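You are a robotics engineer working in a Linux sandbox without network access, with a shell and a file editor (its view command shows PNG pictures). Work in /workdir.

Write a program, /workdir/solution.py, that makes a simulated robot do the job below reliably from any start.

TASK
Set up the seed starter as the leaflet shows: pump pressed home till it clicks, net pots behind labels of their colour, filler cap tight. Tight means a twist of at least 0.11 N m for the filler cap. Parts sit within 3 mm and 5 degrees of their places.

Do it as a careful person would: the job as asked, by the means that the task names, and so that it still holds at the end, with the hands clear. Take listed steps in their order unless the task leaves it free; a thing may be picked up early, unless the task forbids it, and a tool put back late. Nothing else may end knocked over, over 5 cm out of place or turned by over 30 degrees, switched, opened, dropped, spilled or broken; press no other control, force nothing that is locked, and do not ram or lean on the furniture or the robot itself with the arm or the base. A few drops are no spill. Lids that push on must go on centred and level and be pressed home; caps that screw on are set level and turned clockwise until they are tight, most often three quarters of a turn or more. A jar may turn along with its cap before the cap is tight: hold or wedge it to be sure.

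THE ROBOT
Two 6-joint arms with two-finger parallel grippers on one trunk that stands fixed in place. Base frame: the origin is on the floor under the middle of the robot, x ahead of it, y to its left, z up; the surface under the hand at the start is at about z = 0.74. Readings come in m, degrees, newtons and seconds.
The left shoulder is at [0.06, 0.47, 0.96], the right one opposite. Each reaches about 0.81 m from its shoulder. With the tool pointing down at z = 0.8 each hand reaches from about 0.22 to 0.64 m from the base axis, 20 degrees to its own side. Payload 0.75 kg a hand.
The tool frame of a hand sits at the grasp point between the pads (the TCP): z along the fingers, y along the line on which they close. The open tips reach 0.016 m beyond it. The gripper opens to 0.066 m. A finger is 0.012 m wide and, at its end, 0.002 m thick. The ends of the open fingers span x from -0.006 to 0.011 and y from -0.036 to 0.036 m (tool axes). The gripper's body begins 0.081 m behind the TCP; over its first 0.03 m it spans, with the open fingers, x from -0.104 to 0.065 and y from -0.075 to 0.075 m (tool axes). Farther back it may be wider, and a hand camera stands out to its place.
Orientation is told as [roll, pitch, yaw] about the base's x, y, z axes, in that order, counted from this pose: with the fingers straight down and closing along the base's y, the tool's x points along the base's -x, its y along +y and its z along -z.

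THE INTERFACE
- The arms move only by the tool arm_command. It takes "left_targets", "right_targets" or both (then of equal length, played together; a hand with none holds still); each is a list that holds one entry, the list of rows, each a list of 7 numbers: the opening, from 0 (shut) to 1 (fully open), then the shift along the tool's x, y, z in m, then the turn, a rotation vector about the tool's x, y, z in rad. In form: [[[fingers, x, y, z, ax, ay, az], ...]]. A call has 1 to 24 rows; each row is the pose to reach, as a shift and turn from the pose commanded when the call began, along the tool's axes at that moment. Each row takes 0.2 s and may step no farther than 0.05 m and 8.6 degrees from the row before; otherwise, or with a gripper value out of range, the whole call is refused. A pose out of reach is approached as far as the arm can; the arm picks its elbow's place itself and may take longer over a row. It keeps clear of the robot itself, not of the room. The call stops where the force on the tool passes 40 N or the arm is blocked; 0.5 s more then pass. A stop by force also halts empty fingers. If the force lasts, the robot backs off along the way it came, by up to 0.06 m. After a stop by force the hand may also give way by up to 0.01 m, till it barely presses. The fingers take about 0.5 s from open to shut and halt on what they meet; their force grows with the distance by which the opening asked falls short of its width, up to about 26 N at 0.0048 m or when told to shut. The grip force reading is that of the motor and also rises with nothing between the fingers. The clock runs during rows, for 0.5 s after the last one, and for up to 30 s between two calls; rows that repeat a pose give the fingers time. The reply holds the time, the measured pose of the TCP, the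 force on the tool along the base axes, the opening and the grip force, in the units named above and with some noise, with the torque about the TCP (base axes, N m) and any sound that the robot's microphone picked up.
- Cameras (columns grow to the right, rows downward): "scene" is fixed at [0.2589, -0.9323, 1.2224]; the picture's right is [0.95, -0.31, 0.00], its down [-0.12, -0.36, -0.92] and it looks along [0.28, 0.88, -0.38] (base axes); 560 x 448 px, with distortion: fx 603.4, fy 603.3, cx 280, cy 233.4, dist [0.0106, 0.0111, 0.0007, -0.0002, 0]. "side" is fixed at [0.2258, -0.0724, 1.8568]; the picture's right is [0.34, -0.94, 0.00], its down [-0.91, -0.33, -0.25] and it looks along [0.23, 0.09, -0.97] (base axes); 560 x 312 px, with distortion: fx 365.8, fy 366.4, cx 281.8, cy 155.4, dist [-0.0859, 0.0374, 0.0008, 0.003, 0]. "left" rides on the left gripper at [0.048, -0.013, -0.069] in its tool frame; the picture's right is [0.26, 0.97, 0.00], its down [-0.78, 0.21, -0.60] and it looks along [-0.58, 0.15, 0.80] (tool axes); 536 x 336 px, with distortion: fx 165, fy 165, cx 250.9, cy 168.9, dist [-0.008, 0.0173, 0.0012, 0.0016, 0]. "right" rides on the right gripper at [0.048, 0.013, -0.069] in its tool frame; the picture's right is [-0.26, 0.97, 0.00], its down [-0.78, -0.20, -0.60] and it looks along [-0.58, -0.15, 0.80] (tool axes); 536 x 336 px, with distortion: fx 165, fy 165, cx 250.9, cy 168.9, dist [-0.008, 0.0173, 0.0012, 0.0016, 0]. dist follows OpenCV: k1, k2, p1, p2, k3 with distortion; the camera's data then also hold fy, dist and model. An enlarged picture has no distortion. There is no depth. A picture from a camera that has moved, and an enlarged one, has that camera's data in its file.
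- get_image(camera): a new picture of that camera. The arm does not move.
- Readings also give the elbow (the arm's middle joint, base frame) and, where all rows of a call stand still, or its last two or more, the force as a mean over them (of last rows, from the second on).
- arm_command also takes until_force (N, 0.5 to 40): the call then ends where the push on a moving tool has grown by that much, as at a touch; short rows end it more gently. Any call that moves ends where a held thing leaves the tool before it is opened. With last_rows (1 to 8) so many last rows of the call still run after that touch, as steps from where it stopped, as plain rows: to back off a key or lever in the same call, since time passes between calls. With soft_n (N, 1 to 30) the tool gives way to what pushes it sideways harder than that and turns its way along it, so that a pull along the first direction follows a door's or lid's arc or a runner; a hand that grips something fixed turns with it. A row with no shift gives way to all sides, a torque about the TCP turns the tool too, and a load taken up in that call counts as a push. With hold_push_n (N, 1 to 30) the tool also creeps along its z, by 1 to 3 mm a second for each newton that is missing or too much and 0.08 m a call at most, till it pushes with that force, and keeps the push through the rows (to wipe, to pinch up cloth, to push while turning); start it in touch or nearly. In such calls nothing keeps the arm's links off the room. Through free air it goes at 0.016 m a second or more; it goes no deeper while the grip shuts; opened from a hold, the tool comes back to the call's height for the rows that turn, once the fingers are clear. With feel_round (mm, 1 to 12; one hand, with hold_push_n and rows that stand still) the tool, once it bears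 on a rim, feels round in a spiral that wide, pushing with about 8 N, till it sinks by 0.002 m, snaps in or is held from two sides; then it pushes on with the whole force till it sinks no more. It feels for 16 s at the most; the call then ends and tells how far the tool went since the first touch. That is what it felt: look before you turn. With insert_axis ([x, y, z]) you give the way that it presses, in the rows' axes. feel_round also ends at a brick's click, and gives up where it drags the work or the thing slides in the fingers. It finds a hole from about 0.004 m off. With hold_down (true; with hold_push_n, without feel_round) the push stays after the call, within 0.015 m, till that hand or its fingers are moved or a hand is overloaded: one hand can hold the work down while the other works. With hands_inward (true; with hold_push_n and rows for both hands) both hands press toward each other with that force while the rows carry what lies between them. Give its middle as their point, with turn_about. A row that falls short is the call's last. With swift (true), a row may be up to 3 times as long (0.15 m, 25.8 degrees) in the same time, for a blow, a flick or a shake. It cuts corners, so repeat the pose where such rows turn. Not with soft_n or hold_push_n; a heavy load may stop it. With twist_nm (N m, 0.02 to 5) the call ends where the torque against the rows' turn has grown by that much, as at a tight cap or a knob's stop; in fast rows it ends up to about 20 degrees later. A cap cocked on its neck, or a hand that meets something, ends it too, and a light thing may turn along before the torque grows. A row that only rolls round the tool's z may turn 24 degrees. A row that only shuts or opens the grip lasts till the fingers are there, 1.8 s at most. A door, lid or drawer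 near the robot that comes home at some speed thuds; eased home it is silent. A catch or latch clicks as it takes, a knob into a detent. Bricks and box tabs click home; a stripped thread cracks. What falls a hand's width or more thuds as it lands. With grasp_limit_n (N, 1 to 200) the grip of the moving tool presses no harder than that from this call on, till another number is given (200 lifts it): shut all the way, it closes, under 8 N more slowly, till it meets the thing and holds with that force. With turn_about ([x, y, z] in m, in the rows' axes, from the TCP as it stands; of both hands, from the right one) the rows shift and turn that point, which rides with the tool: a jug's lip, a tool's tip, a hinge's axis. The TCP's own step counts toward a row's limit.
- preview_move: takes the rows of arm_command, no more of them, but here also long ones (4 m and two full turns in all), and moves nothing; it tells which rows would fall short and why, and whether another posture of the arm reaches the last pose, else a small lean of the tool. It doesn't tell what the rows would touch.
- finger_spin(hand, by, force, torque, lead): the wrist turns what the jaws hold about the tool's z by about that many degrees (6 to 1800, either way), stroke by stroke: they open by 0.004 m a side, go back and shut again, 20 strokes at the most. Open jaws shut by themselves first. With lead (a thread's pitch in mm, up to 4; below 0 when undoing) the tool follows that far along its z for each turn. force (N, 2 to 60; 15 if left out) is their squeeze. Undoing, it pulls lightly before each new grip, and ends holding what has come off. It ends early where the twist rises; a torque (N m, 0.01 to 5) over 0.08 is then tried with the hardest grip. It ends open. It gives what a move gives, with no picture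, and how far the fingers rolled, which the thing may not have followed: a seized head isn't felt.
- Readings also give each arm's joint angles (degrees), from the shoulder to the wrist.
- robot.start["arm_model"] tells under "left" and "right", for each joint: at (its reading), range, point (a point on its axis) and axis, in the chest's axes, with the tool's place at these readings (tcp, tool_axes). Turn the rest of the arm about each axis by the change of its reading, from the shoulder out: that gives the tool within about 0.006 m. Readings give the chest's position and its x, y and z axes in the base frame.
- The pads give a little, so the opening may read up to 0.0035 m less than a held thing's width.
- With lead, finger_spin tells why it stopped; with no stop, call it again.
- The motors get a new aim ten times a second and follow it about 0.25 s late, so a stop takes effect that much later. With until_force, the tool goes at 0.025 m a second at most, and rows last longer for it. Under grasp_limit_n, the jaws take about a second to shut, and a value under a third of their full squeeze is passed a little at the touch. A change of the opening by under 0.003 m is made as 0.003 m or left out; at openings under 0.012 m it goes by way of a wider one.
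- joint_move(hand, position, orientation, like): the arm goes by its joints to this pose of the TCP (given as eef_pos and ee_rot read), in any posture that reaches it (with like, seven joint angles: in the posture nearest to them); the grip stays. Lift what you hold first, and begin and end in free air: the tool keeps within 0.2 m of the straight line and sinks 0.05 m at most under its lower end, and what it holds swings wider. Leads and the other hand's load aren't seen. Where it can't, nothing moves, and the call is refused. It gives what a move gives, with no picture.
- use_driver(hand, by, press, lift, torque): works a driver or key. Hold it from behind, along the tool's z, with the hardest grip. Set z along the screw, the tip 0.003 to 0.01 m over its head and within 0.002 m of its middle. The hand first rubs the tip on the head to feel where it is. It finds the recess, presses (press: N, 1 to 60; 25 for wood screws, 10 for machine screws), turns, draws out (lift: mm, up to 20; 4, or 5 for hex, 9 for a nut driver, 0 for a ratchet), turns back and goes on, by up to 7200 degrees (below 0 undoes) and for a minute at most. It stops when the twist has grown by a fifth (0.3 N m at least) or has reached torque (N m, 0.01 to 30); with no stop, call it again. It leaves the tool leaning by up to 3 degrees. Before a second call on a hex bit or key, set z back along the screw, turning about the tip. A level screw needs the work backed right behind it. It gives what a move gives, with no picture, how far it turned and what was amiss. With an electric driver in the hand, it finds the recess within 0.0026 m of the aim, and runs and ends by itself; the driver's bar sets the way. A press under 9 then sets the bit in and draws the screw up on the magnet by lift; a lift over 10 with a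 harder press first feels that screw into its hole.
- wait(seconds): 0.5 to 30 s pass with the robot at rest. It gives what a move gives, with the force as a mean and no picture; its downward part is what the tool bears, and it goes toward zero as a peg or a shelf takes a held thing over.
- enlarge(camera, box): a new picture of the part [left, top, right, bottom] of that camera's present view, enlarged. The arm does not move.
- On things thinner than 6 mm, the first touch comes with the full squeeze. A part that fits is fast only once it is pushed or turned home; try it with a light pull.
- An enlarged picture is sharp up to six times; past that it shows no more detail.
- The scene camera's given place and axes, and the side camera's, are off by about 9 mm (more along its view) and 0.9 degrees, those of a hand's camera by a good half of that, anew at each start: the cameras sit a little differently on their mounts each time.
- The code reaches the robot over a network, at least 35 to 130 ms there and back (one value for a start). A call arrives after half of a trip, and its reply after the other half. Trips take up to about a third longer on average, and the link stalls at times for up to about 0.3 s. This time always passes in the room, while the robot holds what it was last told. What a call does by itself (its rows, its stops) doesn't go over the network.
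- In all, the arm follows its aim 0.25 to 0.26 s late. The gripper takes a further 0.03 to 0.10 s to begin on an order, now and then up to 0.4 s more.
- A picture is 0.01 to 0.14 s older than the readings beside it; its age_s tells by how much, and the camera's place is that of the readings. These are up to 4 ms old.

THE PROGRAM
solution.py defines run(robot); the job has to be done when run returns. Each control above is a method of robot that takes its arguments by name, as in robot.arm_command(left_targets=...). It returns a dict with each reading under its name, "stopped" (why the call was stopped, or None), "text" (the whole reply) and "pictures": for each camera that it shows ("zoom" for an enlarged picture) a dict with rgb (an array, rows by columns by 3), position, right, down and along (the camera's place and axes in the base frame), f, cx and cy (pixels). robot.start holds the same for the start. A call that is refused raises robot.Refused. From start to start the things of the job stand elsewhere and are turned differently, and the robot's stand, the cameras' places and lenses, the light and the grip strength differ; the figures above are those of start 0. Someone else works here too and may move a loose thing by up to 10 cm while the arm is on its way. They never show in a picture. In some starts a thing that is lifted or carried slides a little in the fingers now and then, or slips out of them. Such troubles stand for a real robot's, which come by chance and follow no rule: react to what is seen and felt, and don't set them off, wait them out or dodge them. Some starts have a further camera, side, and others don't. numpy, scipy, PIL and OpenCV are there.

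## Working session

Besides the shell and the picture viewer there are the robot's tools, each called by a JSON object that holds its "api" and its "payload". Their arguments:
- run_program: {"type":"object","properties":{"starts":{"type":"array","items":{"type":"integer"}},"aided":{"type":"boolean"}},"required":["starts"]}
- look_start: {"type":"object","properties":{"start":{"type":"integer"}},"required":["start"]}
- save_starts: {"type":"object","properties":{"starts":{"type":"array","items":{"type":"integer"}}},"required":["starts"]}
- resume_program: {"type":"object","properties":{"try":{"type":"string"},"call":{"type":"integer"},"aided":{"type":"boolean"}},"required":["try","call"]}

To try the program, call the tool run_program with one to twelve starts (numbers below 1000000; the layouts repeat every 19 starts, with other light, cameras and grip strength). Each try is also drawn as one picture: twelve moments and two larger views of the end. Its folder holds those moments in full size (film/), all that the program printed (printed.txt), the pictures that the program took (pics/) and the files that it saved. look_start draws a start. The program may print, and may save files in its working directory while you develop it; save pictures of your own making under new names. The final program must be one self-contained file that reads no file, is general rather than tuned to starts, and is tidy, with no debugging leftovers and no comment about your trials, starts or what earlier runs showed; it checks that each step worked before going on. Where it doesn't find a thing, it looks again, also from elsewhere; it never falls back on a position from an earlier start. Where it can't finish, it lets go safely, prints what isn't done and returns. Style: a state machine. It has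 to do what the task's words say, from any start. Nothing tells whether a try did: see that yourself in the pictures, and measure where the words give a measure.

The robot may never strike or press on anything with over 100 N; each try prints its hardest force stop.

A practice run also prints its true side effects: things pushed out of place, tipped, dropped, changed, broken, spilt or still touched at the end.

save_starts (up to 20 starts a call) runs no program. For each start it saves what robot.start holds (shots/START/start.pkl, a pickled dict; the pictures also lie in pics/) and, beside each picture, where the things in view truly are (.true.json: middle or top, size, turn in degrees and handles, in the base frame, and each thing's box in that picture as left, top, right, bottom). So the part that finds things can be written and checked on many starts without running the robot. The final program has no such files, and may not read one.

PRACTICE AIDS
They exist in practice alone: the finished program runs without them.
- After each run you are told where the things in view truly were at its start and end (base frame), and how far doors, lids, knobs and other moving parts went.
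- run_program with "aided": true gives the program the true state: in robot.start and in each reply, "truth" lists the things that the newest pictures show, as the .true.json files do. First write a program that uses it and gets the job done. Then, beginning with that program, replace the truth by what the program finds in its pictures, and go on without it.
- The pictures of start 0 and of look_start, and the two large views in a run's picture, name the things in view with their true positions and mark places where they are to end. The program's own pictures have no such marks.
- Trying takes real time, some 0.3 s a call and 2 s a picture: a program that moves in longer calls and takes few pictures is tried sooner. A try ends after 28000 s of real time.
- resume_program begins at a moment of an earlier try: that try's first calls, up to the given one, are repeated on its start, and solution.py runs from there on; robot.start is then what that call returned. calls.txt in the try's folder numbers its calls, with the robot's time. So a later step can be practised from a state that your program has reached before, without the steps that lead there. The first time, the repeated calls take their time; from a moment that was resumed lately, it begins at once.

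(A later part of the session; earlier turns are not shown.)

```bash
cd /workdir; ls -la --time-style=full-iso runs/030_start221/calls.txt runs/030_start205/calls.txt runs/030_start226/calls.txt| cut -c30-; ls runs/030_start221/pics | grep png | awk 'NR>110 && NR<175' | tr '\n' ' '; awk '$1>=520 && $1<=680 && $4=="enlarge" {printf "%s:%s ", $1,$2}' runs/030_start221/calls.txt; cat dev/mont.py
```

```text
6 1970-01-01 00:00:00.000000000 +0000 runs/030_start205/calls.txt
8 1970-01-01 00:00:00.000000000 +0000 runs/030_start221/calls.txt
3 1970-01-01 00:00:00.000000000 +0000 runs/030_start226/calls.txt
1270_zoom.png 1274_zoom.png 1278_zoom.png 1281_zoom.png 1284_zoom.png 1288_zoom.png 1291_zoom.png 1294_zoom.png 1297_zoom.png 129_zoom.png 1300_zoom.png 1304_zoom.png 1307_zoom.png 1311_zoom.png 1314_zoom.png 1318_zoom.png 1321_zoom.png 1324_zoom.png 1327_zoom.png 1331_zoom.png 1334_zoom.png 1338_zoom.png 1342_zoom.png 1345_zoom.png 1349_zoom.png 1353_zoom.png 1357_zoom.png 135_zoom.png 1360_zoom.png 1363_zoom.png 1366_zoom.png 1369_zoom.png 1372_zoom.png 1375_zoom.png 1378_zoom.png 1381_zoom.png 1385_zoom.png 1388_zoom.png 1391_zoom.png 1394_zoom.png 1397_zoom.png 1400_zoom.png 1403_zoom.png 1406_zoom.png 1409_zoom.png 140_zoom.png 1412_zoom.png 1416_zoom.png 1421_zoom.png 1425_zoom.png 1429_zoom.png 1432_zoom.png 1435_zoom.png 1438_zoom.png 1442_zoom.png 1445_zoom.png 1448_zoom.png 1451_zoom.png 1454_zoom.png 1458_zoom.png 1461_zoom.png 1465_zoom.png 1468_zoom.png 146_zoom.png 522:796.7 526:803.6 529:806.7 532:809.8 535:812.6 538:816.0 541:818.7 544:821.4 547:824.3 550:829.8 553:833.5 557:842.1 560:847.8 564:857.8 568:867.1 571:873.5 574:876.9 577:882.8 581:892.0 585:907.4 589:914.5 593:924.2 597:931.2 600:939.8 603:942.5 606:945.4 609:948.1 613:956.0 616:958.9 619:961.6 623:969.4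 627:976.3 630:978.8 633:981.7 636:985.0 639:988.3 642:991.0 645:994.1 648:996.8 651:1002.0 654:1005.6 658:1014.1 661:1019.9 665:1029.8 669:1039.0 672:1045.4 675:1048.7 678:1054.6 import cv2,numpy as np,sys,glob,os
def mont(files,cols,w,out='/workdir/tmp/x.png',label=True,h=None):
    ims=[]
    for f in files:
        im=cv2.imread(f) if isinstance(f,str) else f
        im=cv2.resize(im,(w,int(round(im.shape[0]*w/im.shape[1]))),interpolation=cv2.INTER_AREA if im.shape[1]>w else cv2.INTER_CUBIC)
        if label and isinstance(f,str): cv2.putText(im,(f.split('start')[-1] if 'start' in f else os.path.basename(f))[:-4],(3,12),0,.42,(0,255,255),1)
        ims.append(im)
    rows=[]
    for i in range(0,len(ims),cols):
        r=ims[i:i+cols]; H=max(a.shape[0] for a in r)
        r=[cv2.copyMakeBorder(a,0,H-a.shape[0],0,0,0) for a in r]+[np.zeros((H,w,3),np.uint8)]*(cols-len(r))
        rows.append(np.hstack(r))
    cv2.imwrite(out,np.vstack(rows))
if __name__=='__main__':
    fs=[f for a in sys.argv[3:] for f in sorted(glob.glob(a))]
    mont(fs,int(sys.argv[1]),int(sys.argv[2]))
```

View /workdir/runs/030_start221/film.png

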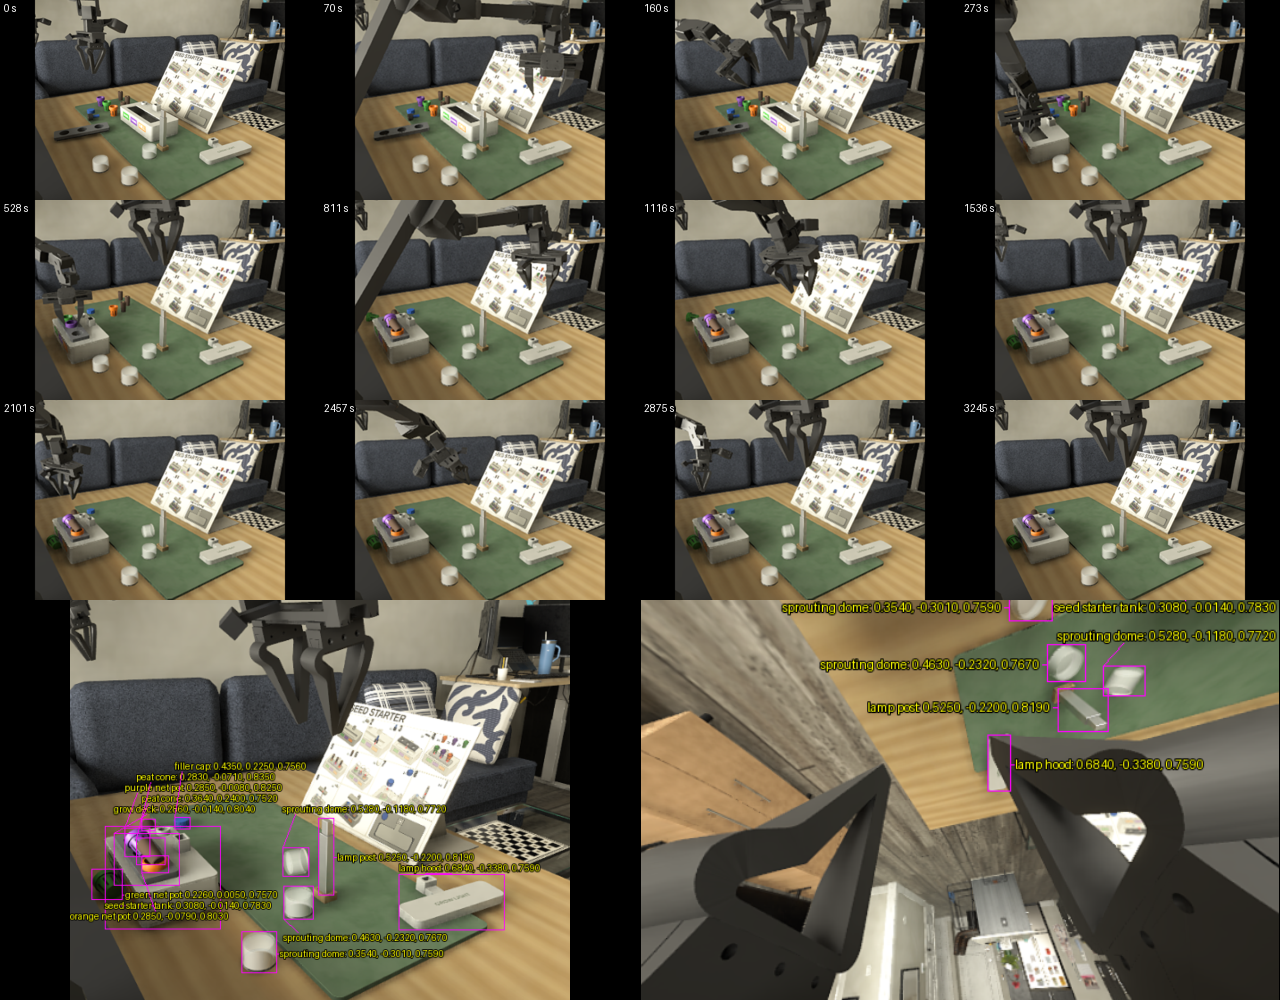

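```bash
cd /workdir; ls runs | tail -20; wc -l src/*.py
```

```text
028_start182
028_start183
028_start184
028_start188
029_start190
029_start191
029_start194
029_start195
029_start196
029_start197
029_start200
029_start204
030_start205
030_start206
030_start208
030_start212
030_start218
030_start221
030_start222
030_start226
  2571 src/core.py
    42 src/dev_collect.py
    38 src/dev_drop.py
    28 src/dev_log.py
   159 src/dev_run.py
    18 src/dev_x.py
    32 src/m0_head.py
    89 src/m1_geometry.py
   146 src/m2_shapes.py
   227 src/m3_kinds.py
   230 src/m4_arm.py
   175 src/m5_world.py
   148 src/m6_views.py
   176 src/m7_fitting.py
   239 src/m8_finding.py
   185 src/m9_planning.py
   164 src/ma_looking.py
   234 src/mb_handling.py
   502 src/mc_job.py
  5403 total
```

```bash
cd /workdir; sed -n 440,540p runs/030_start221/calls.txt; cat runs/030_start221/printed.txt | head -40; ls runs/030_start221/pics | awk -F_ '$1>=440 && $1<=540' | tr '\n' ' '
```

```text
440 676.3 s arm_command
441 677.2 s arm_command
442 678.0 s arm_command
443 679.8 s arm_command
444 681.9 s arm_command
445 682.7 s arm_command
446 683.7 s arm_command
447 685.2 s arm_command
448 686.6 s arm_command
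449 687.7 s wait
450 687.9 s enlarge
451 693.6 s arm_command
452 694.9 s arm_command
453 699.7 s arm_command
454 700.5 s arm_command
455 701.7 s wait
456 701.8 s enlarge
457 703.2 s arm_command
458 704.1 s arm_command
459 704.9 s arm_command
460 706.8 s arm_command
461 707.8 s arm_command
462 709.8 s arm_command
463 710.9 s wait
464 711.0 s enlarge
465 713.0 s arm_command
466 717.9 s arm_command
467 719.0 s wait
468 719.1 s enlarge
469 719.5 s enlarge
470 721.3 s arm_command
471 722.1 s arm_command
472 722.9 s arm_command
473 723.8 s arm_command
474 724.6 s arm_command
475 726.4 s arm_command
476 727.9 s arm_command
477 728.7 s arm_command
478 729.5 s arm_command
479 730.4 s arm_command
480 731.4 s arm_command
481 733.0 s arm_command
482 734.5 s arm_command
483 735.6 s wait
484 735.7 s enlarge
485 741.0 s arm_command
486 741.8 s arm_command
487 745.5 s arm_command
488 746.6 s wait
489 746.7 s enlarge
490 751.6 s arm_command
491 753.8 s arm_command
492 754.9 s wait
493 755.0 s enlarge
494 759.3 s arm_command
495 760.4 s wait
496 760.6 s enlarge
497 765.2 s arm_command
498 766.3 s wait
499 766.4 s enlarge
500 768.5 s arm_command
501 769.6 s wait
502 769.7 s enlarge
503 771.6 s arm_command
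504 772.7 s wait
505 772.8 s enlarge
506 774.3 s arm_command
507 775.4 s wait
508 775.5 s enlarge
509 780.4 s arm_command
510 782.0 s arm_command
511 783.2 s wait
512 783.3 s enlarge
513 784.8 s arm_command
514 785.9 s wait
515 786.0 s enlarge
516 787.7 s arm_command
517 788.8 s wait
518 788.9 s enlarge
519 793.8 s arm_command
520 795.4 s arm_command
521 796.5 s wait
522 796.7 s enlarge
523 800.3 s arm_command
524 802.4 s arm_command
525 803.5 s wait
526 803.6 s enlarge
527 805.5 s arm_command
528 806.6 s wait
529 806.7 s enlarge
530 808.6 s arm_command
531 809.7 s wait
532 809.8 s enlarge
533 811.4 s arm_command
534 812.5 s wait
535 812.6 s enlarge
536 814.8 s arm_command
537 815.9 s wait
538 816.0 s enlarge
539 817.5 s arm_command
540 818.6 s wait
check: the dome is not seen in its place
inspect: no longer in place: peat cone, peat cone, peat cone, purple net pot, green net pot
check: the green net pot is not seen in its place
check: the green net pot is not seen in its place
plan: no way to move the green net pot
plan: no way to move the green net pot
plan: no way to move the green net pot
plan: no way to move the green net pot
plan: no way to move the green net pot
plan: no way to move the green net pot
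plan: no way to move the green net pot
Not fitted: green net pot, purple net pot, peat cone, peat cone, peat cone, dome, dome, dome, filler cap, lamp post, lamp hood
444_zoom.json 444_zoom.png 450_zoom.json 450_zoom.png 451_zoom.json 451_zoom.png 469_zoom.json 469_zoom.png 473_zoom.json 473_zoom.png 479_zoom.json 479_zoom.png 484_zoom.json 484_zoom.png 485_zoom.json 485_zoom.png 498_zoom.json 498_zoom.png 505_zoom.json 505_zoom.png 513_zoom.json 513_zoom.png 517_zoom.json 517_zoom.png 518_zoom.json 518_zoom.png 534_zoom.json 534_zoom.png 539_zoom.json 539_zoom.png 
```

```bash
cd /workdir; ls runs/030_start221/; ls runs/030_start221/film; ls runs/030_start221/pics | grep png | tr '\n' ' ' | head -c 3000; echo; cat runs/030_start221/pics/469_zoom.json; grep -n enlarge runs/030_start221/calls.txt | awk '{print $1,$2}' | sed 's/^[0-9]*://' | tr '\n' ';' | head -c 3000
```

```text
calls.txt
film
film.png
pics
printed.txt
solution.py
00_0s.png
01_70s.png
02_160s.png
03_273s.png
04_528s.png
05_811s.png
06_1116s.png
07_1536s.png
08_2101s.png
09_2457s.png
10_2875s.png
11_3245s.png
000_left.png 000_right.png 000_scene.png 000_side.png 004_zoom.png 009_zoom.png 013_zoom.png 017_zoom.png 022_zoom.png 025_zoom.png 029_zoom.png 034_zoom.png 039_zoom.png 043_zoom.png 046_zoom.png 050_zoom.png 055_zoom.png 058_zoom.png 062_zoom.png 067_zoom.png 072_zoom.png 076_zoom.png 079_zoom.png 083_zoom.png 087_zoom.png 090_zoom.png 095_zoom.png 1001_zoom.png 1005_zoom.png 1008_zoom.png 100_zoom.png 1014_zoom.png 1019_zoom.png 1020_zoom.png 1033_zoom.png 1037_zoom.png 1041_zoom.png 1045_zoom.png 1049_zoom.png 104_zoom.png 1052_zoom.png 1055_zoom.png 1058_zoom.png 1062_zoom.png 1065_zoom.png 1068_zoom.png 1072_zoom.png 1076_zoom.png 1079_zoom.png 1082_zoom.png 1085_zoom.png 1088_zoom.png 108_zoom.png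 1091_zoom.png 1094_zoom.png 1097_zoom.png 1100_zoom.png 1103_zoom.png 1107_zoom.png 1111_zoom.png 1115_zoom.png 1119_zoom.png 1122_zoom.png 1125_zoom.png 1128_zoom.png 1132_zoom.png 1135_zoom.png 1138_zoom.png 113_zoom.png 1141_zoom.png 1144_zoom.png 1148_zoom.png 1151_zoom.png 1156_zoom.png 1159_zoom.png 1163_zoom.png 1166_zoom.png 1169_zoom.png 1172_zoom.png 1176_zoom.png 1179_zoom.png 1183_zoom.png 1186_zoom.png 1189_zoom.png 118_zoom.png 1193_zoom.png 1197_zoom.png 1201_zoom.png 1204_zoom.png 1207_zoom.png 1210_zoom.png 1214_zoom.png 1218_zoom.png 121_zoom.png 1221_zoom.png 1224_zoom.png 1228_zoom.png 1232_zoom.png 1235_zoom.png 1238_zoom.png 1241_zoom.png 1244_zoom.png 1247_zoom.png 1250_zoom.png 1253_zoom.png 1256_zoom.png 1259_zoom.png 125_zoom.png 1263_zoom.png 1266_zoom.png 1270_zoom.png 1274_zoom.png 1278_zoom.png 1281_zoom.png 1284_zoom.png 1288_zoom.png 1291_zoom.png 1294_zoom.png 1297_zoom.png 129_zoom.png 1300_zoom.png 1304_zoom.png 1307_zoom.png 1311_zoom.png 1314_zoom.png 1318_zoom.png 1321_zoom.png 1324_zoom.png 1327_zoom.png 1331_zoom.png 1334_zoom.png 1338_zoom.png 1342_zoom.png 1345_zoom.png 1349_zoom.png 1353_zoom.png 1357_zoom.png 135_zoom.png 1360_zoom.png 1363_zoom.png 1366_zoom.png 1369_zoom.png 1372_zoom.png 1375_zoom.png 1378_zoom.png 1381_zoom.png 1385_zoom.png 1388_zoom.png 1391_zoom.png 1394_zoom.png 1397_zoom.png 1400_zoom.png 1403_zoom.png 1406_zoom.png 1409_zoom.png 140_zoom.png 1412_zoom.png 1416_zoom.png 1421_zoom.png 1425_zoom.png 1429_zoom.png 1432_zoom.png 1435_zoom.png 1438_zoom.png 1442_zoom.png 1445_zoom.png 1448_zoom.png 1451_zoom.png 1454_zoom.png 1458_zoom.png 1461_zoom.png 1465_zoom.png 1468_zoom.png 146_zoom.png 1472_zoom.png 1475_zoom.png 1478_zoom.png 1481_zoom.png 1486_zoom.png 1489_zoom.png 1493_zoom.png 1496_zoom.png 1499_zoom.png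 149_zoom.png 1503_zoom.png 1507_zoom.png 1511_zoom.png 1514_zoom.png 1517_zoom.png 1520_zoom.png 1523_zoom.png 1527_zoom.png 1530_zoom.png 1533_zoom.png 1537_zoom.png 1541_zoom.png 1544_zoom.png 1547_zoom.png 1550_zoom.png 1553_zoom.png 1556_zoom.png 1559_zoom.png 1562_zoom.png 1566_zoom.png 1569_zoom.png 1573_zoom.png 1576_zoom.png 1580_zoom.png 1584_zoom.png 1587_zoom.png 158_zoom.png 1590_zoom.png 1593_zoom.png 1597_zoom.png 1600_zoom.png 1603_zoom.png 1606_zoom.png 
{"position": [0.3197, 0.0591, 0.947], "right": [0.9455, -0.3247, -0.026], "down": [-0.1755, -0.575, 0.7991], "along": [-0.2744, -0.751, -0.6007], "f": 587.2, "cx": 282.5, "cy": 413.5, "age_s": 0.078}4 4.9;8 10.6;11 13.8;14 18.1;18 23.4;21 26.5;24 29.6;28 36.7;32 44.0;35 46.7;38 49.4;41 52.1;45 58.9;48 62.0;51 65.1;55 72.3;59 79.8;62 82.5;65 85.2;68 87.9;71 93.5;74 96.8;78 106.5;82 114.3;85 119.3;88 125.2;92 134.5;96 143.2;99 149.5;102 155.1;105 161.0;110 186.5;114 194.8;119 207.2;122 213.4;130 222.1;135 232.0;147 253.8;163 280.9;167 289.4;170 294.3;174 305.0;178 314.2;181 319.7;184 326.1;190 332.7;195 344.0;205 361.9;213 370.2;218 379.3;219 379.6;246 410.9;250 418.5;257 426.4;262 436.9;263 437.1;264 437.7;281 457.5;284 463.5;291 471.8;296 480.8;297 481.2;310 496.6;313 502.5;319 509.8;323 517.9;324 518.3;337 533.4;340 539.1;347 547.5;351 555.2;352 555.6;362 568.6;365 575.2;371 582.8;375 590.9;376 591.2;389 606.1;392 613.0;398 620.4;403 629.3;404 629.6;422 649.0;425 655.5;431 663.1;436 672.7;437 673.1;450 687.9;456 701.8;464 711.0;468 719.1;469 719.5;484 735.7;489 746.7;493 755.0;496 760.6;499 766.4;502 769.7;505 772.8;508 775.5;512 783.3;515 786.0;518 788.9;522 796.7;526 803.6;529 806.7;532 809.8;535 812.6;538 816.0;541 818.7;544 821.4;547 824.3;550 829.8;553 833.5;557 842.1;560 847.8;564 857.8;568 867.1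;571 873.5;574 876.9;577 882.8;581 892.0;585 907.4;589 914.5;593 924.2;597 931.2;600 939.8;603 942.5;606 945.4;609 948.1;613 956.0;616 958.9;619 961.6;623 969.4;627 976.3;630 978.8;633 981.7;636 985.0;639 988.3;642 991.0;645 994.1;648 996.8;651 1002.0;654 1005.6;658 1014.1;661 1019.9;665 1029.8;669 1039.0;672 1045.4;675 1048.7;678 1054.6;682 1063.8;685 1075.2;688 1078.2;691 1080.8;694 1083.8;698 1091.6;701 1094.1;705 1101.8;708 1104.7;712 1111.6;715 1114.1;718 1116.8;721 1119.7;725 1127.5;728 1130.0;732 1137.8;735 1140.5;738 1147.9;742 1155.2;746 1165.0;750 1171.9;754 1181.4;761 1189.7;766 1200.0;767 1200.4;780 1216.6;783 1223.1;787 1230.9;790 1235.6;793 1241.4;796 1244.1;799 1247.0;802 1249.7;805 1252.8;808 1255.5;811 1258.2;814 1261.0;818 1267.7;821 1270.8;824 1273.9;827 1276.6;830 1279.7;833 1282.5;836 1285.2;839 1287.9;842 1292.7;845 1296.3;849 1304.4;853 1314.2;857 1324.0;861 1333.4;864 1339.8;867 1343.3;870 1349.4;874 1358.5;877 1371.0;880 1373.9;883 1376.7;886 1379.6;890 1387.3;893 1389.8;897 1397.8;900 1400.5;904 1407.5;907 1410.0;910 1412.8;913 1415.7;917 1423.5;920 1426.0;924 1433.7;927 1436.5;930 1444.5;934 1451.9;938 1461.7;942 1468.6;945 1477.0;951 1484.3;956 1493.8;957 1494.3;970 1510.3;974 1515.2;978 1522.3;982 1531.5;985 1537.5;988 1540.4;991 1543.5;994 1546.2;998 1554.0;1001 1556.7;1004 1559.8;1008 1567.6;1012 1574.6;1015 1577.7;1018 1580.8;1021 1583.5;1024 1586.8;1027 1589.3;1030 1592.1;1033 1595.0;1036 1600.6;1039 1604.3;1043 1612.9;1046 1618.7;1050 1628.9;1054 1638.2;1057 1644.6;1060 1648.1;1063 1654.0;1067 1663.2;1070 1679.1;1073 1682.0;1076 1684.8;1079 1687.7;1083 1695.5;1086 1698.1;1090 1705.8;1093 1708.5;1097 1715.5;1100 1718.0;1103 1720.7;1106 1723.6;1110 1731.4;1113 1733.9;1117 1741.7;1120 1744.4;1123 1752.3;1127 1759.7;1131 1769.4;1135 1776.4;1138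 1785.3;1141 1788.0;1144 1790.9;1147 1793.6;1151 1801.6;1154 1804.5;115
```

```bash
cd /workdir; cat src/mb_handling.py
```

```text
# ------------------------------------------------------------------------------ handling

CREEP = 2.5 * MM
SLIDE_FORCE = 5.0
# Readings of the wrist, in N m; they include about 0.06 of its own friction.
TWIST_FELT, TWIST_TIGHT = 0.13, 0.29


def backed(hand, distance):
    return hand @ shift(-UP * distance)


def move_freely(arm, hand, step=0.012):
    if arm.go(hand, step):
        raise Trouble(f"the {arm.side} hand was stopped: {arm.reply['stopped']}")


def hover(world, arm, hand, opening):
    """Brings the open hand to where it begins its approach to a pose."""
    give_way(world, arm)
    arm.opening = opening
    world.travel(arm, arm.solve(backed(hand, STANDOFF)))


def close_on(arm, hand, grip, squeeze):
    """Approaches a pose along the fingers and shuts them there."""
    move_freely(arm, backed(hand, 0.55 * STANDOFF))
    arm.settle(backed(hand, 0.55 * STANDOFF), 1.5 * MM)
    move_freely(arm, hand, 2 * CREEP)
    if length(arm.hand()[:3, 3] - hand[:3, 3]) > 6 * MM:
        raise Trouble("the fingers met something on their way to a grip")
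    arm.settle(hand, 1.2 * MM, tries=2)
    shut_on(arm, grip, squeeze)


def shut_on(arm, grip, squeeze):
    arm.grip(0, squeeze)
    for _ in range(4):
        if arm.width > grip.width + 2 * MM:
            arm.pause()
    if not -6 * MM < arm.width - grip.width < 4 * MM:
        raise Trouble(f"the fingers shut to {arm.width / MM:.0f} mm instead of {grip.width / MM:.0f}")


def let_go(arm, opening):
    """Opens the fingers and draws them back."""
    arm.held = None
    arm.grip(opening)
    move_freely(arm, backed(arm.hand(), 0.3 * STANDOFF), 2 * CREEP)
    move_freely(arm, backed(arm.hand(), 0.7 * STANDOFF))


def withdraw(world, arm):
    """Gets a hand clear after a failed step: upward with what it holds, or backward with open fingers."""
    if arm.held and abs(arm.width - arm.grasp.width) > 8 * MM:
        world.things.remove(arm.held)
        arm.held = None
    if not arm.held and arm.opening == 0:
        arm.relax()
        arm.grip(arm.width + 6 * MM)
    for _ in range(4):
        if world.room(arm, arm.joints, ignore=[other for other in world.arms]) > 25 * MM:
            return
        ways = [raised(arm.hand(), 20 * MM), backed(arm.hand(), 20 * MM)]
        ways = [way for way in ways[::1 if arm.held else -1] if np.isfinite(strain(arm.solve(way)))]
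        if not ways or arm.go(ways[0], 2 * CREEP):
            return


def slide(arm, hands):
    """Drags what the hand holds along a row of poses, leaning into the friction, and closes in on the last."""
    ways = unit(np.diff(hands[:, :3, 3], axis=0) * [1, 1, 0])
    if arm.follow(arm.solve(hands[1:]), np.c_[SLIDE_FORCE * ways, 0 * ways]):
        raise Trouble(f"the tank does not slide: {arm.reply['stopped']}")
    lead = np.zeros(6)
    for _ in range(3):
        miss = arm.solve(hands[-1]) - arm.joints
        if length(hands[-1, :2, 3] - arm.hand()[:2, 3]) < 6 * MM and np.abs(miss).max() < 3 * DEG:
            return
        lead = np.clip(lead + 0.7 * miss, -5 * DEG, 5 * DEG)
        push = SLIDE_FORCE * unit((hands[-1, :3, 3] - arm.hand()[:3, 3]) * [1, 1, 0])
        if arm.follow(np.linspace(arm.joints, arm.joints + miss + lead, 5)[1:], np.r_[push, 0, 0, 0]):
            return


class Fitter:
    """Moves the part in a hand about its seat; heights and offsets are counted from there."""

    def __init__(self, world, arm, seat):
        self.world, self.arm, self.seat = world, arm, seat

    def hand(self, height, offset=(0.0, 0.0), tilt=np.eye(4)):
        return self.seat @ shift([*offset, height]) @ tilt @ self.arm.grasp.pose

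    @property
    def place(self):
        """Where the part's foot is."""
        return (inverse(self.seat) @ self.arm.hand() @ self.arm.hold)[:3, 3]

    def poise(self, height, offset=(0.0, 0.0), tilt=np.eye(4), within=0.7 * MM):
        move_freely(self.arm, self.hand(height, offset, tilt), 3 * CREEP)
        self.arm.settle(self.hand(height, offset, tilt), within, self.arm.hold[:3, 3])

    def push(self, down, sideways=(0.0, 0.0)):
        """The wrench at the fingertips for a force at the part's foot."""
        force = self.seat[:3, :3] @ [*sideways, -down]
        return np.r_[force, np.cross(self.arm.hand()[:3, :3] @ self.arm.hold[:3, 3], force)]

    def lower(self, height, offset=(0.0, 0.0), tilt=np.eye(4), force=0.0, sideways=(0.0, 0.0), step=CREEP):
        """Lowers the part toward a height, pushing as told, and tells at what height it stays."""
        self.arm.go(self.hand(height, offset, tilt), step, push=self.push(force, sideways), rest=1)
        return self.place[Z]

    def enter_straight(self, mouth, offset=(0.0, 0.0)):
        """Tells whether the part goes into its seat when it is lowered with an offset."""
        self.poise(mouth + 4 * MM, offset)
        return self.lower(mouth - 7 * MM, offset) < mouth - 3 * MM

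    def feel_rim(self, mouth):
        """The height at which the part bears on the rim of its seat."""
        self.poise(mouth + 4 * MM, (4 * MM, 4 * MM), within=1.5 * MM)
        rim = self.lower(mouth - 6 * MM, (4 * MM, 4 * MM))
        self.rise(6 * MM)
        return max(rim, mouth - 4 * MM)

    def rise(self, height):
        move_freely(self.arm, raised(self.arm.hand(), height), CREEP)

    def enter_by_corner(self, mouth, half, dip, sway, corner, over):
        """Dips one corner of a square end into its seat, slides it against both walls and rights the part.

        An end that goes aside by more than `sway` has missed the walls. `over` tells that the part
        has the hole and goes over its seat.
        """
        pivot, slope = np.r_[corner * half, 0], corner * dip / (2 * half)
        tilts = shift(pivot) @ rigid(np.outer([1, 0.5, 0], [0, 0, 0, -slope[Y], slope[X], 0])) @ shift(-pivot)
        clear = corner * (2 * MM if over else -2 * MM)
        if not np.isfinite(strain(self.arm.solve(self.hand(mouth + 4 * MM, clear, tilts[0])))):
            return False
        self.poise(mouth + 4 * MM, clear, tilts[0])
        corner_height = self.lower(mouth - dip - MM, clear, tilts[0], force=1.0) - dip
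        for tilt in tilts:
            self.lower(min(corner_height, mouth - dip + MM) - 2 * MM, -clear * (2.0 if over else 0.5), tilt, 1.5,
                       -np.sign(clear) * (1.0 if over else 1.5), step=MM)
            if length(self.place[:2]) > sway:
                self.rise(8 * MM)
                return False
        return self.lower(max(mouth - 9 * MM, -MM), force=2.0) < mouth - 4.5 * MM


OFFSETS = np.array([(0, 0), (1, 0), (-0.5, 0.87), (-0.5, -0.87), (0.5, 0.87), (-1, 0), (0.5, -0.87)])
# These have so much play in their seats that they have to be centred before they are let go.
ROOMY = (CONE, DOME)
# These have to be pressed or screwed home, and then stay.
LOCKING = (PUMP, CAP)
# Half the sides of the end that enters, how far one corner of it dips first, and how far its seat may sway.
SQUARE_ENDS = {DECK: (94.5, 23.5, 4.5, 7), POST: (11, 7, 2.2, 6), HOOD: (8, 5, 1.9, 14)}


def set_down(fitter):
    fitter.poise(8 * MM, within=2 * MM)
    fitter.lower(-0.5 * MM)
    fitter.arm.relax()


def insert(fitter, slot, gap):
    """Finds the way into the seat, and lowers the part until it rests there or is within a gap of it."""
    if slot.kind in SQUARE_ENDS:
        *half, dip, sway = np.array(SQUARE_ENDS[slot.kind]) * MM
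        # The camera sees the post end on, and so tells the height of its foot poorly.
        mouth = fitter.feel_rim(slot.mouth) if slot.kind is POST else slot.mouth
        entered = any(fitter.enter_by_corner(mouth, np.array(half), dip, sway, corner, slot.kind is HOOD)
                      for corner in CORNERS)
    else:
        entered = any(fitter.enter_straight(slot.mouth, offset) for offset in OFFSETS * 1.8 * MM)
    if not entered:
        raise Misfit(f"the {slot.kind.name} does not go in")
    if slot.kind in ROOMY:
        fitter.lower(gap + 2 * MM, step=1.6 * CREEP)
        fitter.arm.settle(fitter.hand(gap + MM), 0.6 * MM, fitter.arm.hold[:3, 3], 6)
    elif slot.kind is not CAP:
        fitter.lower(gap - 0.5 * MM, step=1.6 * CREEP)
    if slot.kind in SQUARE_ENDS and not gap:
        for force in (12.0, 22.0, 32.0):
            fitter.lower(-MM, force=force)
    if fitter.place[Z] > gap + 9 * MM or length(fitter.place[:2]) > 8 * MM:
        raise Misfit(f"the {slot.kind.name} does not go home")


def press_home(fitter):
    """Presses harder and harder until the catch is heard."""
    for force in range(4, 45, 4):
        if fitter.arm.heard("snap"):
            fitter.lower(-MM, force=force)
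            return
        fitter.lower(-MM, force=force)
    raise Misfit("the pump did not click")


def free_stroke(fitter, height, opening):
    """The longest clockwise sweep about the seat, in steps of 2 degrees, that the wrist and its surroundings allow."""
    turns = about(Z, -np.arange(-360, 361, 2) * DEG)
    joints = fitter.arm.solve(fitter.hand(height, tilt=turns))
    fine = (strain(joints) < 6) & (fitter.world.room(fitter.arm, joints, opening) > 2.5 * MM)
    fine[1:] &= np.abs(np.diff(joints, axis=0)).max(1) < 15 * DEG
    runs = np.split(np.arange(len(fine)), np.flatnonzero(~fine))
    return turns[max((run[fine[run]] for run in runs), key=len)[:100]]


def screw_on(fitter):
    """Turns the cap on the neck, stroke by stroke, until it resists well beyond the twist that is asked for."""
    arm, turned, twists = fitter.arm, 0, [0.0]
    opening, height = arm.grasp.width + 5 * MM, fitter.place[Z]
    arm.grasp = replace(CAP.grips[0])
    while turned < 1200:
        height = np.clip(height, MM, 5 * MM)
        turns = free_stroke(fitter, height, opening)
        if len(turns) < 15:
            raise Trouble("there is no room to turn the cap")
        arm.relax()
        arm.grip(opening)
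        arm.follow(joint_path(arm, [arm.joints, arm.solve(fitter.hand(height, tilt=turns[0]))])[1:])
        arm.settle(fitter.hand(height, tilt=turns[0]))
        shut_on(arm, arm.grasp, CAP.squeeze)
        index = 0
        while index < len(turns) - 1:
            stride = min(4 if twists[-1] < TWIST_FELT else 1, len(turns) - 1 - index)
            index, turned = index + stride, turned + 2 * stride
            arm.go(fitter.hand(fitter.place[Z], tilt=turns[index]), push=fitter.push(3.0), rest=1)
            twists.append(arm.twist)
            if min(twists[-2:]) > TWIST_TIGHT or np.mean(twists[-12:]) > 0.8 * TWIST_TIGHT:
                return
        height = fitter.place[Z]
    raise Misfit("the cap does not get tight")
```

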